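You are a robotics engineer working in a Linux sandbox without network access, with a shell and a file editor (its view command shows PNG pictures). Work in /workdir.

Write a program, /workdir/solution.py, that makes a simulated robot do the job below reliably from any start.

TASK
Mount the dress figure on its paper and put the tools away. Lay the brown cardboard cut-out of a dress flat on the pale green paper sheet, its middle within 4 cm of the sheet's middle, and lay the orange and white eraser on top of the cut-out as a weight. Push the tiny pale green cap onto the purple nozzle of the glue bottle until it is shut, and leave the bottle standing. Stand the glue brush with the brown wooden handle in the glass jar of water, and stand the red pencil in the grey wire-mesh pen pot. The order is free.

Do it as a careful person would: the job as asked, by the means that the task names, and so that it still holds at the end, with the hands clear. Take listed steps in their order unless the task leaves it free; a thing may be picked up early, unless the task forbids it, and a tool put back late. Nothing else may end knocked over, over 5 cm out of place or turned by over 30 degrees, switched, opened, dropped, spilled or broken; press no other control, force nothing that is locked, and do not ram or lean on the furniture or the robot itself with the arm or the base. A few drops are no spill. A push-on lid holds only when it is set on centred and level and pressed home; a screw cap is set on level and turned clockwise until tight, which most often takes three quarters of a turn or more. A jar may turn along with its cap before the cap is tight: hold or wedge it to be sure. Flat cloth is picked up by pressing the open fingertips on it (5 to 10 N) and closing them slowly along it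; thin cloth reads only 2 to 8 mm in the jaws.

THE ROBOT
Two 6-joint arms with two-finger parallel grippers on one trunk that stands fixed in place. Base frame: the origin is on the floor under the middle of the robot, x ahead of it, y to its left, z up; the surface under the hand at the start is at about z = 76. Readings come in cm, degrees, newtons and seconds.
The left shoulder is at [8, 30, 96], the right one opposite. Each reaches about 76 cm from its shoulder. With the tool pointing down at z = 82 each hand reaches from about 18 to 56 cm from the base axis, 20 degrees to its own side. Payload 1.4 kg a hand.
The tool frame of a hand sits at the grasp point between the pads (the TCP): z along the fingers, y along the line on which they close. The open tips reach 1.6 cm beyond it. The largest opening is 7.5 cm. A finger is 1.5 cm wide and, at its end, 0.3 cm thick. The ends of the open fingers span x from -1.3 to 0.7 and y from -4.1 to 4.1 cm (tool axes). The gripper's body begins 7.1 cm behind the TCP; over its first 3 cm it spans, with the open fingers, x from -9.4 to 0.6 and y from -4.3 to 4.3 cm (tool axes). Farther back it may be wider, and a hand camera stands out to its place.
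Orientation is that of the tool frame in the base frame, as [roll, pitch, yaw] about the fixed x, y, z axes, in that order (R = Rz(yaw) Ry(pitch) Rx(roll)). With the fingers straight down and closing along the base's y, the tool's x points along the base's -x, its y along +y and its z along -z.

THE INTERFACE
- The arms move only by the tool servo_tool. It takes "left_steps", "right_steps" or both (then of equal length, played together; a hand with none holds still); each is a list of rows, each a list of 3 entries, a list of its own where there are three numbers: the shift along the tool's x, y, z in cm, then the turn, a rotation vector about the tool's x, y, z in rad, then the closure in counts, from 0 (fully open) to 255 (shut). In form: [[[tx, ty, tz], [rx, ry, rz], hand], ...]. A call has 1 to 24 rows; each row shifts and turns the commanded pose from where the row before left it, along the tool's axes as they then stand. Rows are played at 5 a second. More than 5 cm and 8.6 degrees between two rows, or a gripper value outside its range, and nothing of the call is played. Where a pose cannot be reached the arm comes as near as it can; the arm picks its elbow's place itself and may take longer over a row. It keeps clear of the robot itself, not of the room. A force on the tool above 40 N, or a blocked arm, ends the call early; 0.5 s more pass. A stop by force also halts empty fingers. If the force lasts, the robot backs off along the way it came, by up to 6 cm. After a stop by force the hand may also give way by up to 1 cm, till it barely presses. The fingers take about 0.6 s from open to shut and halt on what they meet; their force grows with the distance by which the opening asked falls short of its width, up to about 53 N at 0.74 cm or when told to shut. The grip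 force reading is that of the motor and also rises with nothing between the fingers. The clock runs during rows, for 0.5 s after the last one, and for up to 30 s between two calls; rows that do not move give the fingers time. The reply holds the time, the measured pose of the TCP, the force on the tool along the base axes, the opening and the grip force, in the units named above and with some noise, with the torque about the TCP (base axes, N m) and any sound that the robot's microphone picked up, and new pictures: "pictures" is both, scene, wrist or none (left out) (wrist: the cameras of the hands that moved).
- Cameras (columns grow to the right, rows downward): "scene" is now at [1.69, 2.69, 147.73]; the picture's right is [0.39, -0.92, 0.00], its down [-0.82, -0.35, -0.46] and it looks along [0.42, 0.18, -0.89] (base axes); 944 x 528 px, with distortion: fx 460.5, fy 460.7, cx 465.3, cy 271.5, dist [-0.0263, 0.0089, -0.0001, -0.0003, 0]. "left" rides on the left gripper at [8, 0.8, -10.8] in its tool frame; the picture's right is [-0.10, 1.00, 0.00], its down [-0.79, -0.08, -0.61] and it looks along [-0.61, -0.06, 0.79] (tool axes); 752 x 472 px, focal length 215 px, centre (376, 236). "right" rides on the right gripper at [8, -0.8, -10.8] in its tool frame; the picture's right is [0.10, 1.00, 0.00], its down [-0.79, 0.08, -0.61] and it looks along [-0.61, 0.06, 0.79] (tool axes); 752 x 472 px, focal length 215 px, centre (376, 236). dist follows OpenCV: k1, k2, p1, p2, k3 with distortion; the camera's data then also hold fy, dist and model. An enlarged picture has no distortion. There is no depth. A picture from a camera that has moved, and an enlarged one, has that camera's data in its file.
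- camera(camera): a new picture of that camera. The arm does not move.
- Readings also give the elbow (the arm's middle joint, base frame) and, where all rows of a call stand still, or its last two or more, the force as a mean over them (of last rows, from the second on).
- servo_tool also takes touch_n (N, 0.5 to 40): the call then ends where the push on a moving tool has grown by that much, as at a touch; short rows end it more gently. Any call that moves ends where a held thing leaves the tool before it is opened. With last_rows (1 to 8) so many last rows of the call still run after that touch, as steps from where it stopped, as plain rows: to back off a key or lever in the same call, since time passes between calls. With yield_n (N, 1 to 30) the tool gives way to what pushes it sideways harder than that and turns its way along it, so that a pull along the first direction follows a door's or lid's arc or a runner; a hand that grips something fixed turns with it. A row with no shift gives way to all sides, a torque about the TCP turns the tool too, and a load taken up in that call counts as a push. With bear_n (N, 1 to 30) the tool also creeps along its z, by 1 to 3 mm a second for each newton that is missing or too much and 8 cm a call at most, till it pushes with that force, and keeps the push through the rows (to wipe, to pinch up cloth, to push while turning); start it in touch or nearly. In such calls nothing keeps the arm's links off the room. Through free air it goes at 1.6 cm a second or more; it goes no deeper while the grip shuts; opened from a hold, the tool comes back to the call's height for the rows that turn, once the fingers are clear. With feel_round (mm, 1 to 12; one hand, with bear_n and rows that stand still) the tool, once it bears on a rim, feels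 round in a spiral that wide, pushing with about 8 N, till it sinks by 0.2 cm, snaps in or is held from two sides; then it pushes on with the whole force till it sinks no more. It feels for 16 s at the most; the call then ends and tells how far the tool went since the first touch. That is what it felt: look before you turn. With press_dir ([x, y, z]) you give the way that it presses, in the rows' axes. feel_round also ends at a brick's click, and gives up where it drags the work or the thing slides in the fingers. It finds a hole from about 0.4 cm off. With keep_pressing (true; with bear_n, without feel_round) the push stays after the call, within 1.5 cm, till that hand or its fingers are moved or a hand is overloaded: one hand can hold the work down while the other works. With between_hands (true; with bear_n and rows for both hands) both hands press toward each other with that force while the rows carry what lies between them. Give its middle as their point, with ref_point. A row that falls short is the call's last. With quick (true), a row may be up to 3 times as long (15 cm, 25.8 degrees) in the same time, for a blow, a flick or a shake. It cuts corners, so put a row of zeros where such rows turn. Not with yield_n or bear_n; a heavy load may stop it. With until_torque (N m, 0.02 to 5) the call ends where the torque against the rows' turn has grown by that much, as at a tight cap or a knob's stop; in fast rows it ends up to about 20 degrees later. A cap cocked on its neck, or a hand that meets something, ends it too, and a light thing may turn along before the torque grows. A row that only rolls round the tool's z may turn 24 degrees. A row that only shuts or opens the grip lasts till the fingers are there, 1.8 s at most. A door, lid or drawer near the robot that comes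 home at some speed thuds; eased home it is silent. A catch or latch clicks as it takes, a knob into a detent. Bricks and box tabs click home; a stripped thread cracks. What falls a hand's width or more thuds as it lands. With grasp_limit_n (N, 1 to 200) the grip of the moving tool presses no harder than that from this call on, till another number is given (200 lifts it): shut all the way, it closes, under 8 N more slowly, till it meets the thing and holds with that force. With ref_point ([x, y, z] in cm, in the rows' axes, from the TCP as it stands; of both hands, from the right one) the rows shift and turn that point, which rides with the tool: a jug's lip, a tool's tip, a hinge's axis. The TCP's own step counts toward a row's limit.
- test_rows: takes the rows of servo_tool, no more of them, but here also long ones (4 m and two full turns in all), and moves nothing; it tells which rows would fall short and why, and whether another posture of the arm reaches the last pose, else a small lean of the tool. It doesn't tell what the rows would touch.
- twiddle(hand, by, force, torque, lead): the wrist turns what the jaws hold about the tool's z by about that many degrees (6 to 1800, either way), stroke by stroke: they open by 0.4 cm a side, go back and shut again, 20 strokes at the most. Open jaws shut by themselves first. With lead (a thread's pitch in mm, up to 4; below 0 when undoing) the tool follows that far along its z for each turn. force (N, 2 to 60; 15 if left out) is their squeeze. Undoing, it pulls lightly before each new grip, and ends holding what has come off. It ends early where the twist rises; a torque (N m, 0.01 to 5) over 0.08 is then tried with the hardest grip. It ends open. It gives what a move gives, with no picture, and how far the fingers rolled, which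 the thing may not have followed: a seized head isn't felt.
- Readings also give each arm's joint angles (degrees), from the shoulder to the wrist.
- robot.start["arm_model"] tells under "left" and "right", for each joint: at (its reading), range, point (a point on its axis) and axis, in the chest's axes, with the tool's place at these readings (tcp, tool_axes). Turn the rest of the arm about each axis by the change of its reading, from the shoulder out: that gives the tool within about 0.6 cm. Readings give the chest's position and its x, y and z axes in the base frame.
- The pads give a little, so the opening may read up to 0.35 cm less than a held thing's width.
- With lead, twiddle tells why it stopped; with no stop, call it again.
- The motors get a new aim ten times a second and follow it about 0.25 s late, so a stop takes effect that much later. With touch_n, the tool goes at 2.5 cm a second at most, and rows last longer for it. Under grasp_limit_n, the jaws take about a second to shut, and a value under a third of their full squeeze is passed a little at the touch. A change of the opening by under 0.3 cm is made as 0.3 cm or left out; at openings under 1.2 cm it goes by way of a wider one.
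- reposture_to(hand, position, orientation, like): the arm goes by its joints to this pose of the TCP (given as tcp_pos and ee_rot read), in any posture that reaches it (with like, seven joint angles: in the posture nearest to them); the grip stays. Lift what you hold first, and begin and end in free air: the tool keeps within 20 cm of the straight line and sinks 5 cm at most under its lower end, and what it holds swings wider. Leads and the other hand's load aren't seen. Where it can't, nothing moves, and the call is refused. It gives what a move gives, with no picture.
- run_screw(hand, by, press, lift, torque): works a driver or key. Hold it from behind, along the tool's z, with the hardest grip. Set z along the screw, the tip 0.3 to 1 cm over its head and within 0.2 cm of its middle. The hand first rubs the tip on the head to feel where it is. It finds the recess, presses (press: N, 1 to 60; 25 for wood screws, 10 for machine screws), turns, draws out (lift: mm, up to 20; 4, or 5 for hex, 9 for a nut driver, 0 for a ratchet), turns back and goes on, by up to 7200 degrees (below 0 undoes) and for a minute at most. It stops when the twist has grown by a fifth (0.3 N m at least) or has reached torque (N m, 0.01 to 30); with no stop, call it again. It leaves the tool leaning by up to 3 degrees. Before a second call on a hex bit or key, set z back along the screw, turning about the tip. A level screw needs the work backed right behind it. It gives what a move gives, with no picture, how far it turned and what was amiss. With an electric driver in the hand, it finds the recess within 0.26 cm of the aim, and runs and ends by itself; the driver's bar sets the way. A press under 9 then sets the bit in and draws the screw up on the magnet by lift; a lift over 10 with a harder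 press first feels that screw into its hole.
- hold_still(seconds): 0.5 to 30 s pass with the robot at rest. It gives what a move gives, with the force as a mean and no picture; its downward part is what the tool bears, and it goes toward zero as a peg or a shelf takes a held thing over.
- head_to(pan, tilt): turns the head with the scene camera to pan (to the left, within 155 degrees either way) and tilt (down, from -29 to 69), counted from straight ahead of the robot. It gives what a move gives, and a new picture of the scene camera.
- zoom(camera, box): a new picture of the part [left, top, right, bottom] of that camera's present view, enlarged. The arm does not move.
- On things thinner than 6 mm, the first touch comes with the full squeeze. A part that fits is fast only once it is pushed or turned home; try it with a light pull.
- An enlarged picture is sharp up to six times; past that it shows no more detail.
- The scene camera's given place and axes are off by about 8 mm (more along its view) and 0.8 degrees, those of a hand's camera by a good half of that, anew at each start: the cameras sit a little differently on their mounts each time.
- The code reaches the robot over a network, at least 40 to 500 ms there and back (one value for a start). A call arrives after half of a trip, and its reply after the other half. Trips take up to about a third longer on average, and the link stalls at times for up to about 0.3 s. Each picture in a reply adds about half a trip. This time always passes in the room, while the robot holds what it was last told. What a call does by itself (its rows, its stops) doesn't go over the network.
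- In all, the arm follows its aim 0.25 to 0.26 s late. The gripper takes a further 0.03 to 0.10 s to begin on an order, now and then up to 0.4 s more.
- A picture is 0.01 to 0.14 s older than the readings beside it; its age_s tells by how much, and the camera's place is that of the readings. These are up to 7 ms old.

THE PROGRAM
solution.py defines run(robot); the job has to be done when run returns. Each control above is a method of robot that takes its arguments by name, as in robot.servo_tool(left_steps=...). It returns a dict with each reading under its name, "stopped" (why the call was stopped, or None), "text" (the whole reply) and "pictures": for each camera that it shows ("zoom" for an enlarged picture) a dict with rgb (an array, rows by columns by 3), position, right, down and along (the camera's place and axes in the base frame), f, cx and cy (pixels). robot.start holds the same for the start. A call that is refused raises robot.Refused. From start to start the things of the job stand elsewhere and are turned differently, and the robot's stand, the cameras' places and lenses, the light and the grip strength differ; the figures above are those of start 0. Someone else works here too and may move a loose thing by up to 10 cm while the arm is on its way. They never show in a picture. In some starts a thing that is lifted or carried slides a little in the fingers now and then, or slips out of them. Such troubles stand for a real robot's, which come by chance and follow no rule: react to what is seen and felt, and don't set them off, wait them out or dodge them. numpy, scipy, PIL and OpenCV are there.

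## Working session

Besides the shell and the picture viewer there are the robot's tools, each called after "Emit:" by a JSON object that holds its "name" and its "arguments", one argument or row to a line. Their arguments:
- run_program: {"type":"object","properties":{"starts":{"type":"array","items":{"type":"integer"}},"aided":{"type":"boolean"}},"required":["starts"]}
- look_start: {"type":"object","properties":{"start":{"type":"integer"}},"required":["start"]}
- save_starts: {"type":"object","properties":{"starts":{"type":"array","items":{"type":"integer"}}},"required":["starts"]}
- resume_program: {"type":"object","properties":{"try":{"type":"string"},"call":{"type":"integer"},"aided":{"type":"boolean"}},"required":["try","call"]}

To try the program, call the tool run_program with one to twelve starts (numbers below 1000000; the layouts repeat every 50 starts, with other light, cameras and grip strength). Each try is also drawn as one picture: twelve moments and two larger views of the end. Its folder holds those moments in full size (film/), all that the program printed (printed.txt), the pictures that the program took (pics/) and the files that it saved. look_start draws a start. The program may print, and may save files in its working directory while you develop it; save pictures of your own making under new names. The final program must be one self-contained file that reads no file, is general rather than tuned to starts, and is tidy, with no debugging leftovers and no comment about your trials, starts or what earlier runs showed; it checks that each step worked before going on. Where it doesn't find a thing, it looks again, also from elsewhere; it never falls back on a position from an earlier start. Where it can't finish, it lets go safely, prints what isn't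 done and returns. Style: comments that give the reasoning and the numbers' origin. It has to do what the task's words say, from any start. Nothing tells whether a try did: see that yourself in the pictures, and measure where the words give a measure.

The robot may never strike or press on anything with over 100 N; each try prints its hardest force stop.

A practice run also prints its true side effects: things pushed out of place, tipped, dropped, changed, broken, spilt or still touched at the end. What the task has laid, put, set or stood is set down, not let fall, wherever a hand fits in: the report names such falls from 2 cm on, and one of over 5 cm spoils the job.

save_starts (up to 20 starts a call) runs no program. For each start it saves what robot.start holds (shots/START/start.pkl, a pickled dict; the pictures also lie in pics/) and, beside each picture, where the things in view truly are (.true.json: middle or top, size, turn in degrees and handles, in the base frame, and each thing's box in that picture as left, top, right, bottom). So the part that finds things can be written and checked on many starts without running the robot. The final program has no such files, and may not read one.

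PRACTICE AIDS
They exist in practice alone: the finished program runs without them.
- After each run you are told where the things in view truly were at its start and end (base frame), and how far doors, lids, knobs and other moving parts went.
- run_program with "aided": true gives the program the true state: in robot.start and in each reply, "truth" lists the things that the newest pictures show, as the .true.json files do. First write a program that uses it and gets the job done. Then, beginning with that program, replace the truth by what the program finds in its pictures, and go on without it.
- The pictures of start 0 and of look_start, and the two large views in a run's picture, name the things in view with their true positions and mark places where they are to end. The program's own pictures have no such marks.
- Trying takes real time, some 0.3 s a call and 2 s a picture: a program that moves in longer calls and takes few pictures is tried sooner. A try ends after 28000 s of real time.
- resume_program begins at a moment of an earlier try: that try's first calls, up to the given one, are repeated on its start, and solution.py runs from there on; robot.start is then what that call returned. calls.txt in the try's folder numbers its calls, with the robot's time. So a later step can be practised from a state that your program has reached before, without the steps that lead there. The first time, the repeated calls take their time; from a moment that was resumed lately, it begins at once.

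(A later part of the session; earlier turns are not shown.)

View /workdir/dev/ends_067.png

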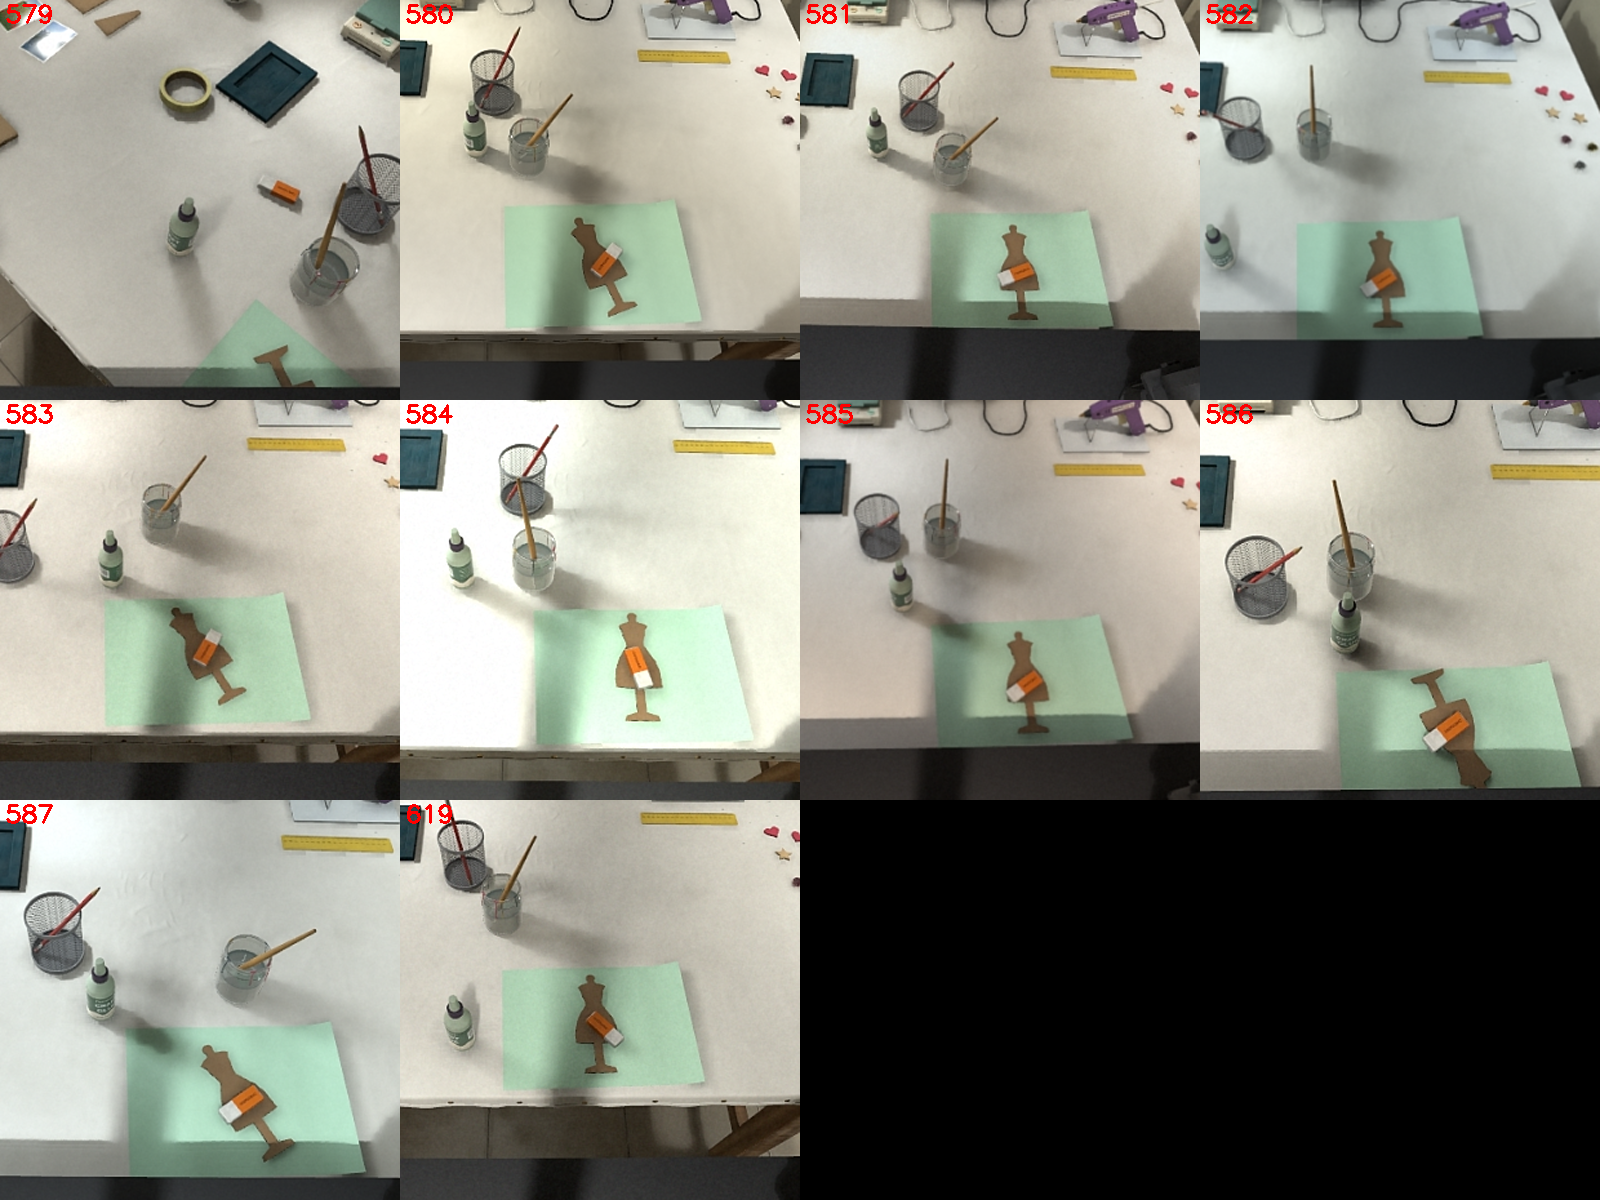

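```bash
cd /workdir; cat dev/parts/28_body.py; cat dev/parts/50_job.py
```

```text
# ---------------------------------------------------------------- keeping clear

NO_LOAD = np.zeros((0, 4))


def hand_spheres(width):
    """Rows of centre and radius, in tool axes, that fill the hand at an opening.

    A finger is a plate that widens from 1.4 cm at its tip to 10 cm at the palm, and thickens
    from 0.3 to 2.4 cm. Behind the palm come the motor, and the camera on its boom.
    """
    spheres = []
    for z, r, back, count in ((1.35, 0.25, -0.7, 2), (0, 0.4, -2.1, 3), (-1.6, 0.65, -3.6, 3),
                              (-3.3, 0.9, -5.2, 4), (-5.2, 1.2, -8.6, 4)):
        spheres += [(x, side * (width / 2 + r), z, r) for x in np.linspace(0.65 - r, back, count) for side in (-1, 1)]
    spheres += [(x, y, -7.3, 1.4) for x in np.linspace(-0.6, -8.4, 4) for y in (-3, 0, 3)]
    return np.array(spheres + [(-4.4, 0, -11, 3.2), (-4.4, 0, -14.5, 3.2), (1, 0, -12.2, 1.5),
                               (5, 0, -12.2, 1.5), (8.8, 0, -11.9, 2.8)])


def arm_spheres(chain, q):
    """Centres and radii along the arm, from the wrist's motor back to the upper arm."""
    shoulder, elbow, wrist, pivot, link, _ = chain.skeleton(q)
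    centres = [pivot - 5 * link[..., 0], pivot - 8 * link[..., 0], pivot]
    centres += [wrist + (elbow - wrist) * t for t in (0, 0.2, 0.4, 0.6, 0.8, 1)]
    centres += [elbow + (shoulder - elbow) * 0.25]
    return np.stack(centres, -2), np.array([3.5, 3.5, 3.5, 4.5, 4, 4, 4, 4.5, 5.5, 4.5])


def load_spheres(shape, hold):
    """Spheres that fill a thing at the pose `hold`, or else that line its outline."""
    spheres = [(x, 0, 0, r) for low, high, r in shape.bulk
               for x in np.linspace(low + r, high - r, 2 + int((high - low) / 3))]
    spheres = np.array(spheres or [(*point, 0.4) for point in shape.edges[0].points[::3]])
    return np.column_stack([hold.p + spheres[:, :3] @ hold.R.T, spheres[:, 3]])


def outside(beyond):
    """The signed distance to a box or cylinder, from the distances beyond each pair of its faces."""
    return norm(np.maximum(beyond, 0)) + np.minimum(beyond.max(-1), 0)


class Space:
    """The room for an arm at one opening and with one load, among the given things."""

    FLOOR = TABLE + 15.0                # travel above this passes over the bottle, the tallest thing
    # The robot's plate, by middle and half size. On it stand the mast and the arms' bases.
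    PLATE = np.array([[0.0, 0.0, np.mean(PLATE_LEVELS)], [EDGE, 43.2, np.ptp(PLATE_LEVELS) / 2]])
    EXITS = list(itertools.product([5, 10], rad([0, 55, -55])))     # ways out from under it: shift ahead, and yaw
    POSTS = [(np.array([0.0, 0.0, 116.0]), UP, 30.0, 3.5), (np.array([6.0, 30.0, 92.0]), UP, 7.0, 5.5),
             (np.array([6.0, -30.0, 92.0]), UP, 7.0, 5.5)]

    def __init__(self, arm, things, width, load=NO_LOAD, floor=FLOOR):
        self.arm, self.chain, self.floor = arm, arm.chain, floor
        self.hand, self.loaded = np.vstack([hand_spheres(width), load]), len(load)
        self.cylinders = self.POSTS + [(thing.at((low + high) / 2), thing.R[:, 0], (high - low) / 2, r)
                                       for thing in things if thing.p is not None for low, high, r in thing.shape.bulk]

    def spheres(self, q):
        """Centres and radii: of the hand, of its load, and of the arm."""
        p, R = self.chain.pose(q)
        links, radii = arm_spheres(self.chain, q)
        hand = p[..., None, :] + self.hand[:, :3] @ inverse(R)
        return np.concatenate([hand, links], -2), np.r_[self.hand[:, 3], radii]

    def hidden(self, q, points):
        """For each posture, the share of the points that the arm, with 1 cm to spare, hides from the head."""
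        (centres, radii), eye = Space(self.arm, [], 1.0).spheres(q), self.arm.rig.eye
        return covered(unit(points - eye), centres - eye, radii + 1.0).mean(-1)

    def obscurity(self, q, hold):
        """How badly the head sees the long end of a held stick: 0 if it sees all of it, and from the side."""
        (p, R), axis = self.chain.pose(q), hold.R[:, 0] * np.sign(hold.p @ hold.R[:, 0])
        points = p[..., None, :] + (hold.p + np.outer([-2, 0.5, 3, 5.5, 8], axis)) @ inverse(R)
        side = np.abs(np.sum(unit(p - self.arm.rig.eye) * R[..., 1], -1))
        return self.hidden(q, points) + 0.5 * ramp(side, 0.4, 0.05)

    def gaps(self, q):
        """For each posture: the least gap to anything, and the height of the lowest point."""
        points, radii = self.spheres(q)
        (hand, links), link_radii = np.split(points, [len(self.hand)], -2), radii[len(self.hand):]
        gap = outside(np.abs(points - self.PLATE[0]) - self.PLATE[1])
        for middle, axis, half, radius in self.cylinders:
            along = (points - middle) @ axis
            out = np.stack([np.abs(along) - half, norm(points - middle - along[..., None] * axis) - radius], -1)
            gap = np.minimum(gap, outside(out))
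        # The fingers' ends and the load may meet the table; the hand may not meet its own arm.
        height = points[..., 2] - TABLE
        raised = np.r_[self.hand[:len(self.hand) - self.loaded, 2] < -3, [False] * self.loaded, link_radii > 0]
        gap = np.minimum(gap, np.where(raised, height, 99)) - radii
        free = (self.hand[:, 2] > -6) | (self.hand[:, 0] > 4)
        own = norm(hand[..., free, None, :] - links[..., None, 4:, :]) - self.hand[free, 3, None] - link_radii[4:]
        return np.minimum(gap.min(-1), own.min((-1, -2))), (points[..., 2] - radii).min(-1)

    def slack(self, q):
        """Degrees to the nearest joint limit; the arm follows badly within 14 of a straight elbow."""
        low = np.maximum(self.chain.low, [-9, -9, rad(14) - self.chain.bend, -9, -9, -9])
        motors = q - self.arm.offset
        return np.nan_to_num(np.degrees(np.minimum(motors - low, self.chain.high - motors)).min(-1), nan=-99)

    def strain(self, q):
        """A cost for each posture: it grows near limits and obstacles, and is infinite at them.

        A tightly folded arm costs too, as it is too stiff to touch things lightly.
        """
        slack = self.slack(q)
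        cost, usable = np.full(slack.shape, np.inf), slack > 2
        gap = self.gaps(q[usable])[0]
        tight = 3 * ramp(gap, 3, 0.5) ** 2 + 4 * ramp(gap, 0.5, 0)
        cost[usable] = np.where(gap > 0, 2 * ramp(slack[usable], 14, 2) ** 2 + tight, np.inf)
        return cost + 3 * np.nan_to_num(ramp(q[..., 2], rad(128), rad(155))) ** 2

    def route(self, start, goal, margin=1.0):
        """Joint waypoints that keep clear, if they can by `margin`, and do their travel above the floor level.

        The shortest way is sought in a graph of both ends, raised copies of them and a few high postures.
        """
        nodes = [start, goal]
        for q in (start, goal):
            p, R = self.chain.pose(q)
            inward = unit((self.chain.base - p) * [1, 1, 0])
            nodes += [self.chain.solve(p + side + up * UP, R) for up in (0, 5, 10, 15, 22)
                      for side in (0 * UP, 4 * inward, 10 * inward, [5, 0, 0])][1:]
            if p[0] < EDGE + 15:
                nodes += [self.chain.solve(p + [ahead, 0, up], turn(2, yaw) @ R)
                          for ahead, yaw in self.EXITS for up in (0, 15)]
            nodes += [np.r_[q[0], rad([shoulder, 70, 60]), share * q[4:]] for shoulder in (5, 25) for share in (0, 1)]
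        nodes = np.array(nodes)
        nodes = np.vstack([nodes[:2], nodes[2:][np.isfinite(self.strain(nodes[2:]))]])
        # An end that is tight or low already must not bar every way from it.
        gaps, lowest = self.gaps(nodes[:2])
        needed, ground = min(margin, gaps.min() - 0.2), min(TABLE + 2.0, lowest.min() - 0.3)
        first, second = np.triu_indices(len(nodes), 1)
        q = np.linspace(nodes[first], nodes[second], 7)
        gap, low = np.stack([self.gaps(stage) for stage in q], 1)       # stage by stage, to spare memory
        steps = np.diff(self.chain.pose(q)[0], axis=0)
        turning = np.abs(q[1] - q[0]).max(-1)
        danger = 6 * ramp(low, self.floor, (self.floor + TABLE) / 2) + 6 * ramp(gap, 4, 0.5) ** 2
        lengths = (norm(steps) + 10 * turning + (danger[1:] + danger[:-1]) / 2 * (norm(steps[..., :2]) + 10 * turning))
        graph = np.zeros((len(nodes),) * 2)
        graph[first, second] = np.where((gap.min(0) > needed) & (low.min(0) > ground), 3 + lengths.sum(0), 0)
        while True:
            before = dijkstra(graph, directed=False, indices=1, return_predecessors=True)[1]
            if before[0] < 0 and needed > 0.1:
                return self.route(start, goal, 0.1)
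            if before[0] < 0:
                raise Trouble("there is no clear way")
            way = [0]
            while way[-1] != 1:
                way.append(before[way[-1]])
            gap, low = self.gaps(np.linspace(nodes[way[:-1]], nodes[way[1:]], 40))
            blocked = np.flatnonzero((gap.min(0) <= needed) | (low.min(0) <= ground))
            if len(blocked) == 0:
                return nodes[way[1:]]
            for k in blocked:
                graph[way[k], way[k + 1]] = graph[way[k + 1], way[k]] = 0


# ---------------------------------------------------------------- the job

class Job:
    """Does the steps one by one, looking after each, and tries again what is not done."""

    TRIES = 9                           # for each step, counting the moves that only prepare it
    EASY = 4.5                          # a plan that costs more is near a limit or an obstacle

    def __init__(self, robot):
        # The standing things are sought first, so that no part of theirs is taken for a small thing.
        self.things = things = [Thing(name) for name in ("bottle", "pot", "jar", "sheet", "cut-out", "eraser",
                                                         "pencil", "brush")] + [Thing("cap", "fallen cap")]
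        bottle, pot, jar, sheet, figure, eraser, pencil, brush, cap = things
        self.rig = Rig(robot)
        self.scout = Scout(self.rig, things)
        self.mounting = MountFigure(figure, sheet, things)
        self.weighing = WeighDown(eraser, self.mounting, things)
        # The sticks come last, as they make the vessels taller.
        self.steps = [self.mounting, self.weighing, CapBottle(cap, bottle, things),
                      StandIn(pencil, pot, things), StandIn(brush, jar, things)]
        self.held = None                # (step, arm, hold) while a thing is in a hand

    def approach(self, thing, arm, hold, opening, leeway):
        """Brings the hand to 2 cm above its hold on a thing; returns the thing's pose that the hand goes by.

        That is the pose as measured from above or, where the arm is at the end of its room,
        one that is up to `leeway` nearer to the pose planned for.
        """
        planned, shape = thing.pose, thing.shape
        tool = tool_at(planned, hold)
        arm.open(opening)
        arm.travel(Space(arm, self.things, opening), arm.chain.solve(tool.p + HOVER * UP, tool.R))
        if not self.scout.measure(thing, arm):
            thing.shown = np.inf
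            raise Trouble(f"the {thing.name} is not to be seen from above")
        shares, turned = np.linspace(0, 1, 9)[:, None], rotvec(planned.R @ thing.R.T)
        places = Poses(thing.p + shares * (planned.p - thing.p), rot(shares * turned) @ thing.R)
        tools = tool_at(places, hold)
        costs = best_pose(Space(arm, [other for other in self.things if other is not thing], opening), tools, HOVER)
        off = norm(tools.p - tools.p[0]) / leeway
        best = np.argmin(np.where(off <= 1, costs + 3 * off, np.inf))
        if thing.shape is not shape or norm(turned) > rad(20) or not costs[best] < costs[-1] + 3:
            raise Trouble(f"the {thing.name} lies otherwise than planned for")
        arm.slide(tools.p[best] + 2.0 * UP, tools.R[best])
        arm.settle(tools.p[best] + 2.0 * UP, 0.15, 0.7)
        thing.shown, thing.laid, thing.vessel = np.inf, False, None
        return places[best]

    def rake(self, thing, arm, holds):
        """Draws the fingertips through `holds`, bearing down with 2.5 N and pulling against 1.5 N of friction."""
        path = tool_at(self.approach(thing, arm, holds[0], 0.0, 1.0), holds)
        tool, path = path[0], path[1:]
        arm.touch_down(tool.p, tool.R)
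        stroke = (path.p[-1] - tool.p) * [1, 1, 0]
        commands = arm.commands(arm.reach(path.p + (arm.pose[0] - tool.p) * UP, path.R), 0.2)
        self.rig.send({arm: list(commands + arm.lead(1.5 * unit(stroke) - 2.5 * UP))})
        thing.p = thing.p + stroke - 1.2 * unit(stroke)
        arm.slide(path.p[-1] + HOVER * UP, path.R[-1])

    def gripping(self, step, arm):
        return arm.closure == 255 and step.grip.widths[0] < arm.width < step.grip.widths[1]

    def carrying(self):
        """The room for the loaded arm. A flat thing is kept low where the way is known to be free."""
        step, arm, hold = self.held
        known = all(other.p is not None or other.fast for other in step.others)
        floor = TABLE + 3 if step.thing.shape.flat and known else Space.FLOOR
        return Space(arm, step.others, arm.width, load_spheres(step.thing.shape, hold), floor)

    def pick(self, step, arm, hold):
        thing, grip = step.thing, step.grip
        if arm is None:
            thing.p = None              # the sighting may have been false, so it is sought afresh
            raise Trouble(f"no arm can take the {thing.name} to its place")
        tool = tool_at(self.approach(thing, arm, hold, grip.opening, 0.5), hold)
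        if grip.touches:
            arm.touch_down(tool.p, tool.R)
            if step.on_sheet(tool):
                arm.lift_off()          # tips that bear on paper would bunch it up and take it along
        else:
            arm.slide(tool.p, tool.R, 0.15)
            arm.settle(tool.p, 0.15, 0.25)
        hold = held_at(Poses(*arm.pose), thing)
        hold.p[1] = 0                   # the jaws centre what they shut on
        arm.shut(grip.squeeze)
        if not self.gripping(step, arm):
            raise Trouble(f"the jaws did not close on the {thing.name}")
        self.held = step, arm, hold
        lifts = tool.p + np.outer([HOVER, LOW - thing.shape.level], UP)
        gaps = self.carrying().gaps(arm.reach(lifts, tool.R))[0]
        arm.slide(lifts[int(gaps[0] < min(0.8, gaps[1] - 0.3))], tool.R)

    def bring(self, step):
        """Carries the held thing to above its place, and returns the tool's pose for setting it down."""
        thing, target = step.thing, step.target
        trusted = step.sheltered        # the plate and the arm hide that target, and each way in is a risk
        for _ in range(6):
            _, arm, hold = self.held
            tool = step.release(arm, hold)
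            if not np.isfinite(tool.cost):
                raise Trouble(f"this hold does not take the {thing.name} to its place")
            space, above = self.carrying(), arm.reach(tool.p + step.rise * UP, tool.R)
            changed = None
            if thing.shape.stick and space.obscurity(above, hold) > Scout.DIM:
                self.scout.make_way(space, above, lambda q: space.obscurity(q, hold))
                changed = self.scout.slid(thing, arm, hold)
            if not changed:
                arm.travel(space, above, 0.7)
                arm.settle(tool.p + step.rise * UP, 0.25, 0.6)
                changed = self.scout.slid(thing, arm, hold)
            if not self.gripping(step, arm):
                raise Trouble(f"the {thing.name} has slipped out")
            if changed:
                self.held = step, arm, changed
                continue
            if target is None:
                return tool
            before = target.p
            if not self.scout.measure(target, arm) and not trusted:      # it has been moved, or the arm hides it
                if not self.scout.refind(target, space):
                    raise Trouble(f"the {target.name} is not where it was")
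                trusted = norm(target.p - before) < 1.2
            elif norm(target.p - before) < 1.2:
                return Poses(tool.p + target.p - before, tool.R)
        raise Trouble(f"the {thing.name} or its place keeps shifting")

    def put(self, step):
        """Sets the held thing down; it is let go only if it has come down well, and its target is still there."""
        thing, target = step.thing, step.target
        for attempt in range(3):
            tool = self.bring(step)
            _, arm, hold = self.held
            with contextlib.suppress(Trouble):
                if step.set_down(arm, tool) and (attempt > 0 or target is None or thing.fast or not (
                        self.scout.remains(target, arm) < 0.45 or self.scout.slid(thing, arm, hold))):
                    break
            arm.slide(tool.p + step.rise * UP, tool.R, 0.2)     # straight back, out of the vessel or off the nozzle
        else:
            raise Trouble(f"the {thing.name} does not go into its place")
        thing.p, thing.R = None if thing.fast else tool.p + tool.R @ hold.p, tool.R @ hold.R
        thing.laid, thing.vessel = True, target if isinstance(step, StandIn) else None
        self.held = None
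        step.leave(arm, tool)

    def right_eraser(self):
        """Lays the held eraser, which has been tipped onto its edge, flat on the table with its print up again."""
        arms, eraser = self.rig.arms, self.weighing.thing
        self.put(ShowFace(self.weighing, arms, self.scout.room()))
        self.scout.review()
        if eraser.p is None:
            raise Trouble("the eraser is not where it was set down")
        laying = LayFlat(self.weighing, arms, self.scout.room(), self.scout.printed_side(eraser))
        self.pick(laying, *laying.plan(arms)[1:])
        self.put(laying)

    def work(self, step):
        """Does a step, or where that is hard a move that makes it easier."""
        arms, room = self.rig.arms, self.scout.room()
        if step is self.mounting and self.weighing.thing.p is not None and self.weighing.met():
            step = SetAside(self.weighing, arms, room)          # the figure is to be laid anew, under its weight
        if step.thing.shape.flat and min(step.grasp_costs(arm).min() for arm in arms) > self.EASY:
            cost, *rake = plan_rake(step, arms, room)
            if cost < step.plan(arms)[0] + 2:
                return self.rake(step.thing, *rake)
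        cost, arm, hold = step.plan(arms)
        if cost > self.EASY and step.target:
            relay = SetAside(step, arms, room)
            other, *grasp = relay.plan(arms)
            if other < min(cost - 2, 20):
                step, (arm, hold) = relay, grasp
        self.pick(step, arm, hold)
        if step.thing is self.weighing.thing and arm.width < ON_EDGE:
            self.right_eraser()
        else:
            self.put(step)

    def let_go(self):
        """After trouble: sets down what is still held, and lifts the open hands off the table."""
        if self.held:
            step, arm, _ = self.held
            self.rig.send({arm: [arm.command]}, rest=3)         # jaws that have lost their thing need time to shut
            if self.gripping(step, arm):
                try:
                    self.put(SetAside(step, self.rig.arms, self.scout.room()))
                except Trouble:
                    p, R = arm.pose
                    if self.gripping(step, arm):
                        arm.touch_down(p, R, p[2] - TABLE)
            if self.held:
                self.held, step.thing.p = None, None
        for arm in self.rig.arms:
            p, R = arm.pose
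            if arm.closure == 255:
                arm.open(min(arm.width + 2.5, arm.FULL), 2)
            if p[2] < TABLE + HOVER:
                arm.slide(p + 3 * UP, R)

    def do(self):
        tries, troubled = dict.fromkeys(self.steps, 0), False
        for _ in range((self.TRIES + 1) * len(self.steps)):
            try:
                if troubled:
                    troubled = False
                    self.let_go()
                self.scout.review()
                due = [step for step in self.steps if step.ready() and not step.done() and tries[step] < self.TRIES]
                if not due:
                    break
                tries[due[0]] += 1
                self.work(due[0])
            except (Trouble, ValueError) as trouble:        # numpy's ValueError: nothing was left to choose from
                print(f"Looking again: {trouble}")
                troubled = True
        undone = [step.text for step in self.steps if not step.done()]
        print("Not done: " + "; ".join(undone) if undone else "Done: all five steps are checked.")


def run(robot):
    Job(robot).do()
```

```bash
cd /workdir; cat dev/parts/35_plan.py
```

```text
# ---------------------------------------------------------------- the steps

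HOVER = 4.5                             # the hand looks from this far above a grasp
LOW = 2.4                               # a height between the sheet's curled edge (1.4) and the robot's plate (4)
YAWS = rad(np.arange(0, 360, 10))
ON_EDGE = 1.6                           # the eraser is 2.2 cm wide and 1.2 thick: jaws that read less have it on edge


def held_at(tool, thing):
    """The thing's pose in the frame of the tool: a hold."""
    return Poses(apply(inverse(tool.R), thing.p - tool.p), inverse(tool.R) @ thing.R, tool.cost)


def tool_at(place, hold):
    """The tool's pose when the thing, held so, is at a place."""
    R = place.R @ inverse(hold.R)
    return Poses(place.p - apply(R, hold.p), R, place.cost + hold.cost)


class Grip:
    """How a thing is pinched off the table.

    The jaws come down at `opening`, shut with `squeeze` newtons and must then read between `widths`.
    The pads pass through the thing `height` above the table, at one of the `stations` (x along the
    thing, cost), with the tips `lowest` above the table; at 0 they feel for it.
    Tilts are about the line of closing, positive with the camera underneath, and cost 1 at `ease`.
    Rolls lift one finger above the other. Jaws that come down at a skew turn the thing as they shut;
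    a tilt then helps to reach a thing that lies across the arm. Angles are in degrees.
    """

    TILTS = (-20, -10, 0, 10, 20, 30, 40, 48)       # beyond these the hand's body meets the table

    def __init__(self, opening, widths, squeeze, stations, height, lowest, ease,
                 yaws=(0, 180), tilts=TILTS, rolls=(0,), skews=(0,)):
        self.opening, self.widths, self.squeeze, self.touches = opening, widths, squeeze, lowest == 0
        k, yaw, tilt, roll, skew = grid(range(len(stations)), rad(yaws), rad(tilts), rad(rolls), rad(skews))
        x, cost = np.array(stations, float)[k.astype(int)].T
        R = turn(2, yaw + skew) @ turn(0, roll) @ turn(1, -tilt) @ DOWN
        # The flat tip, 1.6 cm beyond the TCP, is 1.4 cm wide: a tilt puts its corner lower.
        tip = lowest + 0.68 * np.abs(R[:, 2, 0]) + 1.5 * np.abs(R[:, 2, 1])
        p = np.outer(x, [1, 0, 0]) + height * UP + R[..., 2] * ((tip - height) / R[:, 2, 2] - 1.6)[:, None]
        self.tools = Poses(p, R, cost + (tilt / rad(ease)) ** 2 + (roll / rad(10)) ** 2 + (skew / rad(35)) ** 2)


GRIPS = {
    # Across the waist or the stand's stem, and too lightly to buckle the card.
    # Tilted any further, the tips would hold the card's thin edge with their corners only.
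    SHAPES["cut-out"]: Grip(5.0, (0.9, 4.2), 16, [(2.95, 0), (-5.8, 0.2)], 0.15, 0, 14, tilts=(-10, 0, 10)),
    # The tips stay above its underside, so that they do not bear on the card when they part.
    SHAPES["eraser"]: Grip(5.6, (0.7, 3.4), 15, [(0, 0)], 0.7, 0.3, 30,
                           rolls=(-10, 0, 10), skews=(-30, -15, 0, 15, 30)),
    # The tips stay above the rim, which goes down to the bottle's collar.
    SHAPES["cap"]: Grip(3.6, (0.6, 1.7), 30, [(0, 0)], 1.3, 0.8, 12, range(0, 360, 10), (-10, 0, 10, 20, 30)),
    # Leaning over its top, so that the hand is above it once it is upright again.
    SHAPES["fallen cap"]: Grip(3.6, (0.6, 1.7), 30, [(1.4, 0)], 0.62, 0, 90, tilts=(-20, 0, 20, 30, 40, 48)),
    # So far toward an end that the fingers stay above the vessel's rim.
    SHAPES["pencil"]: Grip(3.2, (0.25, 1.3), 40, [(x * s, cost) for x, cost in ((3.5, 0.3), (5, 0), (6.5, 0.5))
                                                  for s in (-1, 1)], 0.4, 0, 60),
    SHAPES["brush"]: Grip(3.2, (0.25, 1.4), 40, [(-3.5, 0.3), (-5, 0), (-6.5, 0.5)], 0.6, 0, 60),
}


def best_pose(space, tools, rise):
    """The tool poses' costs with the arm's strain added, there and `rise` above."""
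    low, high = (space.chain.solve(tools.p + up * UP, tools.R) for up in (0, rise))
    cost = np.where(np.minimum(space.slack(low), space.slack(high)) > 2, tools.cost, np.inf)
    usable = np.isfinite(cost)
    cost[usable] += space.strain(low[usable]) + 0.5 * space.strain(high[usable])
    return cost


def swung(tools, rise, ahead, yaw):
    """The tool poses lifted, moved away from the robot and turned about the vertical."""
    return Poses(tools.p + [ahead, 0, rise], turn(2, yaw) @ tools.R)


class Step:
    """Carrying a thing to a place on, or in, its target."""

    height = 0.05                       # of a flat thing's origin, once it lies on its target
    spare = 0.0                         # where it must not be pressed down, the hand stops this much short

    def __init__(self, thing, target, things):
        self.thing, self.target = thing, target
        self.others = [other for other in things if other is not thing]

    @property
    def sheltered(self):
        """Whether a flat thing must go partly under the robot's plate."""
        return self.thing.shape.flat and self.target is not None and self.target.p[0] < EDGE + 5

    @property
    def rise(self):
        """The thing comes down to its place from this far above."""
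        return LOW - self.height if self.sheltered else 4.0

    @property
    def grip(self):
        return GRIPS[self.thing.shape]

    def holds(self):
        shape = self.thing.shape
        return held_at(self.grip.tools, Poses(shape.level * UP, shape.rest))

    def ready(self):
        return self.thing.p is not None and self.target.p is not None

    def done(self):
        return self.ready() and self.thing.laid and self.met()

    def release_space(self, arm, hold):
        load = load_spheres(self.thing.shape, hold) if self.thing.shape.flat else NO_LOAD
        return Space(arm, self.others, self.grip.opening - 1.5, load)

    def on_sheet(self, tools):
        """For poses of the tool, whether an open fingertip would be over the sheet."""
        sheet = next(thing for thing in self.others if thing.name == "sheet")
        if sheet.p is None:
            return False
        tips = [tools.p + apply(tools.R, [0, side * self.grip.opening / 2, 1.6]) for side in (-1, 1)]
        return np.any(np.all(np.abs((tips - sheet.p) @ sheet.R[:, :2]) < np.add(SHEET, 1), -1), 0)

    def grasp_costs(self, arm, shift=0.0):
        """What it costs the arm to take each hold, were the thing shifted so far."""
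        tools = tool_at(Poses(self.thing.p + shift, self.thing.R), self.holds())
        tools.cost += 2 * self.on_sheet(tools)
        return best_pose(Space(arm, self.others, self.grip.opening), tools, HOVER)

    def release(self, arm, hold):
        """The best pose of the tool for setting the thing down; the nearer to straight down the better."""
        tools = tool_at(self.places(), Poses(hold.p, hold.R))
        tools.cost += (1 + tools.R[:, 2, 2]) ** 2
        space = self.release_space(arm, hold)
        tools.cost = best_pose(space, tools, self.rise)
        if np.isfinite(tools.cost).any():
            tools = tools[np.isfinite(tools.cost)]
            tools.cost += self.drawbacks(space, tools, hold)
        return tools[tools.cost.argmin()]

    def drawbacks(self, space, tools, hold):
        """Further costs of reachable poses for setting down: under the plate there must also be a way in."""
        costs, best = np.full(len(tools.p), np.inf), np.argsort(tools.cost)[:20]
        costs[best] = self.sheltered and np.min([
            best_pose(space, swung(tools[best], self.rise, ahead, yaw), HOVER)
            + best_pose(space, swung(tools[best], self.rise, ahead / 2, yaw / 2), 0)
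            for ahead, yaw in Space.EXITS], 0) / 2
        return costs

    def plan(self, arms):
        """The cheapest way to do the step with one hold: (cost, arm, hold)."""
        holds, best = self.holds(), (np.inf, None, None)
        for arm in arms:
            costs = self.grasp_costs(arm)
            for k in np.argsort(costs):
                if costs[k] >= best[0] - 0.1:
                    break
                cost = costs[k] + self.release(arm, holds[k]).cost
                if cost < best[0]:
                    best = cost, arm, holds[k]
        return best

    def set_down(self, arm, tool):
        """Lowers the thing till it is borne, and eases off; tells if it has come down to its place."""
        arm.slide(tool.p + 0.8 * UP, tool.R, 0.3)
        if self.spare:
            arm.slide(tool.p + self.spare * UP, tool.R, 0.1)
            arm.settle(tool.p + self.spare * UP, 0.5, 0.15)
        else:
            arm.touch_down(tool.p, tool.R)
            arm.lift_off()
        return True

    def leave(self, arm, tool):
        """Parts the fingers just enough, and rises slowly at first, as a tip may still be touching paper."""
        arm.open(arm.width + (1.4 if self.thing.shape.flat else 2.3), 2)
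        arm.slide(arm.pose[0] + 0.6 * UP, tool.R, 0.05)
        arm.slide(arm.pose[0] + max(self.rise - 0.6, 2) * UP, tool.R)


class MountFigure(Step):
    text = "lay the cut-out on the sheet"
    spare = 0.35                        # pressing would ruck the paper up; it bulges, and heights are off, by 2 mm

    def places(self):
        """The sheet's middle, or up to 2.6 cm off it where the arm needs that, or to bare the skirt for the weight.

        Crosswise where there is room: a sheet curls toward its ends, and may ruck up over a card that lies there.
        """
        yaw, off, way = grid(YAWS, [0, 1.3, 2.6], rad([-45, 0, 45]))
        p = self.target.p + off[:, None] * heading(way) + self.height * UP
        covered = np.maximum(EDGE + 4 - (p[:, 0] - 2.8 * np.cos(yaw)), 0)
        lengthwise = 0 if self.sheltered else (heading(yaw) @ self.target.R[:, 0]) ** 2
        return Poses(p, turn(2, yaw), (off / 2.2) ** 2 + 2.5 * (covered - covered.min() + lengthwise))

    def met(self):
        """The task allows 4 cm; the rest is left for the error of measuring."""
        return norm(self.thing.p - self.target.p) < 3.5


class WeighDown(Step):
    text = "lay the eraser on the cut-out"
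    height, spare = 0.9, 0.12

    def __init__(self, thing, mounting, things):
        super().__init__(thing, mounting.thing, things)
        self.mounting = mounting

    def ready(self):
        return super().ready() and self.mounting.done()

    def places(self):
        """On the skirt, the figure's broadest part, and best along the figure."""
        yaw, x = grid(YAWS, [-0.9, -2.0, -2.8, 0.2])
        p = self.target.p + np.outer(x, self.target.R[:, 0]) + self.height * UP
        return Poses(p, turn(2, yaw) @ self.target.R, 0.7 * np.sin(yaw) ** 2 + 0.5 * np.abs(x + 0.9))

    def met(self):
        """The eraser's own middle, 1.2 cm to either side of its sleeve's, must be well within the skirt or the stem."""
        x, y, _ = np.transpose((self.thing.at(np.array([[-1.2], [1.2]])) - self.target.p) @ self.target.R)
        return np.all(np.abs(y) < np.interp(x, *np.transpose([(-6, 0)] + DRESS[4:]), 0, 0) - 0.5)


class CapBottle(Step):
    text = "push the cap onto the bottle"
    rise = 3.5

    def release_space(self, arm, hold):
        """The fingers are meant to come right up to the nozzle."""
        space = super().release_space(arm, hold)
        space.cylinders = [c for c in space.cylinders if norm(c[0] - self.target.at(SEAT)) > 2]
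        return space

    def places(self):
        return Poses(np.tile(self.target.at(SEAT), (len(YAWS), 1)), turn(2, YAWS) @ UPRIGHT)

    def misfit(self, arm, tool, height):
        """How far the cap, its rim at this height, is off the nozzle's axis, and how much of that the camera sees.

        The band of collar and nozzle that shows before the rim tells it, by its middle and by its breadth.
        """
        foot = (arm.pose[0] - tool.p) * [1, 1, 0] + self.target.p
        view, cap = arm.rig.zoom(arm.rig.look(arm), foot + SEAT * UP, 4), foot + height * UP
        toward, steep = unit((view.p - cap) * [1, 1, 0]), unit(view.p - cap)[2]
        if not 0.35 < steep < 0.95 or toward @ tool.R[:, 0] < 0:
            return np.zeros(3), 0.0     # a hand that has stood a fallen cap up may not see the collar so
        # The band should reach from the collar's lower edge (radius 1.1, height 9.3) to the rim (0.75, and blur).
        due = ((view.hit(view.project(foot + 1.12 * toward + 9.3 * UP), cap[2]) - cap) @ toward - 0.85) * steep
        side, step = np.cross(UP, toward), 0.05
        x, y = grid(0.75 + np.arange(-1.2, due + 1.2, step) / steep, np.arange(-2.5, 2.5, step))
        pixels = view.project(cap + np.outer(x, toward) + np.outer(y, side))
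        purple, band = (sample(view.colour(name), pixels) > 0.5 for name in ("purple", "collar"))
        aside = -y[purple].sum() / (purple.sum() + 40)          # a mere sliver, a tenth of a cm2, tells little
        short = due - step * np.sum(band & (np.abs(y + aside) < step / 2))
        short *= abs(aside) < 0.68      # else the cap is not before the nozzle at all
        return short / steep * toward + aside * side, np.hypot(short, aside)

    def thread(self, arm, tool, seat):
        """Lowers the cap lightly over the nozzle; returns None if it is on, and else how far off it is."""
        tip = seat + (TIP - SEAT) * UP
        arm.inch(tip + 0.7 * UP, tool.R)
        arm.settle(tip + 0.7 * UP, 0.1, 0.3)
        arm.inch(tip - 1.2 * UP, pace=0.08)
        if arm.pose[0][2] > tip[2] - 0.45:      # the rim has met the tip
            return self.misfit(arm, tool, TIP)[0]
        arm.inch(seat - 0.5 * UP, pace=0.08)
        off, seen = self.misfit(arm, tool, SEAT + 0.15)
        return off if seen > 0.5 else None      # the nozzle either centres the cap or keeps it 1.1 cm off

    def set_down(self, arm, tool):
        """Threads the cap on, then pushes along the bottle's axis till it snaps. A push beside it would fell it."""
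        # The jaws squeeze the cap away from the hand's camera, the more so when they are tilted.
        seat = tool.p + unit(tool.R[:, 0] * [1, 1, 0]) * (0.14 - 0.8 * tool.R[2, 0])
        arm.rig.heard.clear()
        for _ in range(3):
            off = self.thread(arm, tool, seat)
            if off is None:
                break
            arm.slide(arm.pose[0] * [1, 1, 0] + (seat[2] + TIP - SEAT + 0.9) * UP, tool.R, 0.15)
            # Any less would not have missed, and any more is the light bottle giving way.
            seat = seat - unit(off) * np.clip(norm(off), 0.35, 0.8)
        else:
            return False
        for force in (20, 26, 32):      # push fits take up to 30 N
            arm.push(arm.chain.solve(seat, tool.R), force)
            if any("snap" in sound for sound in arm.rig.heard):
                self.thing.fast, self.target.shape = True, SHAPES["shut bottle"]
                self.target.shapes, self.target.shown = [self.target.shape], np.inf
                return True
        return False

    def done(self):
        return self.thing.fast and self.target.p is not None


class StandIn(Step):
    """Stands a stick in a vessel, its +x end down (the brush's bristles)."""

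    def __init__(self, thing, target, things):
        super().__init__(thing, target, things)
        self.text = f"stand the {thing.name} in the {target.name}"
        self.depth = target.shape.bulk[0][1]

    @property
    def rise(self):
        return self.depth + 2.0

    def places(self):
        """The lower end just above the bottom; a lean keeps the shaft and that end equally far from the wall."""
        flips = np.arange(0, 6, self.thing.shape.symmetry)
        yaw, lean, side, flip = grid(YAWS, rad([-18, 0, 10, 18]), rad([-15, 0, 15]), flips)
        down = turn(2, yaw) @ turn(0, side) @ turn(1, np.pi / 2 - lean)
        axis = down[..., 0]
        foot = self.target.p + 1.0 * UP - axis * [1, 1, 0] / axis[:, 2:] * (self.depth - 1) / 2
        cost = (np.arccos(-axis[:, 2]) / rad(15) - 1) ** 2      # at a slant of 15 degrees it hardly topples on release
        return Poses(foot - self.thing.shape.bulk[0][1] * axis, down @ turn(2, flip), cost)

    def drawbacks(self, space, tools, hold):
        """Above the vessel the head should see the stick, to tell if it has pivoted."""
        return 2 * space.obscurity(space.chain.solve(tools.p + self.rise * UP, tools.R), hold)

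    def set_down(self, arm, tool):
        """Goes in slowly, and no further if the end meets the rim: the soft arm then lags behind."""
        arm.slide(tool.p + (self.depth - 2.5) * UP, tool.R, 0.15)
        return arm.pose[0][2] < tool.p[2] + self.depth - 1.8 and super().set_down(arm, tool)

    def leave(self, arm, tool):
        """Draws back along the fingers, as the stick may come to lean on one of them."""
        arm.open(self.grip.opening, 2)
        arm.slide(arm.pose[0] + UP - 4 * tool.R[:, 2], tool.R)

    def met(self):
        return abs(self.thing.R[2, 0]) > 0.7 and norm((self.thing.p - self.target.p)[:2]) < 5


class SetAside(Step):
    """Puts a step's thing on bare table, best where and how that step is easy with a new hold."""

    def __init__(self, step, arms, room):
        super().__init__(step.thing, None, step.others)
        arms = arms if step.target and step.target.p is not None else []
        shape, holds = step.thing.shape, step.holds()
        x, y, yaw = grid(np.arange(26, 55, 4), np.arange(-40, 41, 4), YAWS[::3])
        p = np.column_stack([x, y, np.full(len(x), TABLE + shape.level)])
        width = np.min([room(p + s * shape.reach * heading(yaw)) for s in np.linspace(-1, 1, 5)], 0)
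        spots = Poses(p, turn(2, yaw) @ shape.rest)[width >= min(4.0, np.sort(width)[-50])]
        onward = np.full(len(spots.p), 20.0)
        for arm in arms:
            later = np.array([step.release(arm, holds[k]).cost for k in range(len(holds.p))])
            for k in np.argsort(later + holds.cost)[:4]:
                cost = best_pose(Space(arm, self.others, self.grip.opening), tool_at(spots, holds[k]), HOVER)
                onward = np.minimum(onward, cost + later[k])
        spots.cost = onward
        self.spots = spots[np.argsort(onward)[:400]]

    def places(self):
        return self.spots


class ShowFace(SetAside):
    """Sets aside an eraser that stands on its edge, with a broad face toward the head."""

    def __init__(self, step, arms, room):
        super().__init__(step, arms, room)
        self.spots.cost += 8 * (1 - np.abs(np.sum(unit(arms[0].rig.eye - self.spots.p) * self.spots.R[..., 1], -1)))


class LayFlat(SetAside):
    """Takes an eraser on its edge by the top 0.8 cm, and lets it go leaning so that a given side comes up."""

    grip = Grip(5.0, (0.7, ON_EDGE), 15, [(0, 0)], 1.7, 1.3, 14, tilts=(-10, 0, 10))

    def __init__(self, step, arms, room, side):
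        """The lean is well beyond the 29 degrees at which it would balance; its lower edge is on the table."""
        super().__init__(step, arms, room)
        lean = turn(0, rad(48) * np.sign(side @ step.thing.R[:, 1]))
        self.spots = Poses(self.spots.p + 0.25 * UP, self.spots.R @ lean, self.spots.cost)

    def leave(self, arm, tool):
        """Draws back along the fingers first, as rising would stand it up again."""
        self.thing.p = None
        arm.open(3.6, 3)
        arm.slide(arm.pose[0] - 3 * tool.R[:, 2], tool.R, 0.2)
        arm.slide(arm.pose[0] + 3 * UP, tool.R)


def tips_at(point, R, cost=0.0):
    """Poses of the shut tool that put the lowest corner of its tips at a point."""
    corner = -np.tanh(10 * R[..., 2, :]) * [0.68, 0.3, 0] + 1.6 * UP
    return Poses(point - apply(R, corner), R, cost)


def strokes(space, starts, stride):
    """Leads the tips on from each start (point, attitude, cost) by equal strides, turning the hand as it needs.

    After each stride it yields the cheapest path so far, with its mean cost.
    """
    (points, R, fixed), each = starts, np.arange(len(starts[0]))
    turns = rad(6) * np.vstack([np.zeros(3), np.eye(3), -np.eye(3), np.transpose(grid(*[[-1, 1]] * 3))])
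    path = [tips_at(points, R, best_pose(space, tips_at(points, R), HOVER))]
    while np.isfinite(path[-1].cost).any():
        options = tips_at(points + len(path) * stride, rot(turns)[:, None] @ path[-1].R, 2 * norm(turns)[:, None])
        options.cost = best_pose(space, options, HOVER)
        path.append(options[options.cost.argmin(0), each])
        costs = fixed + 2 * np.mean([poses.cost for poses in path], 0)
        k = costs.argmin()
        yield Poses([poses.p[k] for poses in path], [poses.R[k] for poses in path], costs[k])


def plan_rake(step, arms, room):
    """The best way to rake a flat thing along with the shut fingertips: (cost, arm, holds along the way).

    The tips may lean out over it from any side, so they reach farther than a pinch, which must lie across it.
    They go down 1.2 cm behind it or, where they cannot, on its edge, and then have to trust to friction.
    """
    thing, best = step.thing, (np.inf, None, None)
    width, body = thing.shape.edges[0].points[:, 1].max(), load_spheres(thing.shape, thing.pose)
    for skew, arm, side in itertools.product(rad([0, -17, 17, -34, 34, -50, 50]), arms, rad([90, -90])):
        way, out = thing.R @ heading(side + skew), thing.p - arm.chain.base
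        yaw, tilt, spin, behind = grid(np.arctan2(out[1], out[0]) + rad(np.arange(-50, 51, 10)),
                                       rad([20, 35, 45, 50, 55, 59, 63]), rad(np.arange(-120, 121, 20)), [0.3, 1.2])
        points = thing.p * [1, 1, 0] + TABLE * UP - np.outer(width + behind, way) / np.cos(skew)
        R = turn(2, yaw) @ turn(1, -tilt) @ DOWN @ turn(2, spin)
        fixed = (tilt / rad(60)) ** 2 + (skew / rad(45)) ** 2 + 3 * (1.2 - behind)
        space = Space(arm, step.others, 0.0)
        costs = best_pose(space, tips_at(points, R, fixed), HOVER)
        if costs.min() >= best[0]:
            continue
        k = np.argsort(costs)[:8]
        for path in itertools.islice(strokes(space, (points[k], R[k], fixed[k]), 1.5 * way), 2, 7, 2):
            shift = (1.5 * len(path.p) - 2.7) * way
            # Raked at a skew, the thing goes somewhere between the stroke's way and straight across itself.
            swept = body[:, :3] + np.linspace(0, [shift, thing.R[:, 1] * (thing.R[:, 1] @ shift)], 4)[1:, :, None]
            gaps = [(norm((swept - other.p)[..., :2]) - body[:, 3]).min(-1) - other.shape.reach
                    for other in step.others if other.standing]
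            knocks = sum(ramp(gap, 0.5, -2).mean() for gap in gaps)
            # Till a pinch can take it, the thing should at least come nearer.
            onward = min(14 + norm(out + shift) - norm(out), *(step.grasp_costs(other, shift).min() for other in arms))
            cramped = ramp((room(body[:, :3] + shift) - body[:, 3]).min(), 2.5, -0.5)
            cost = path.cost[0] + 8 * knocks + 4 * cramped + onward / 2
            if cost < best[0]:
                best = cost, arm, held_at(path, thing)
    return best
```

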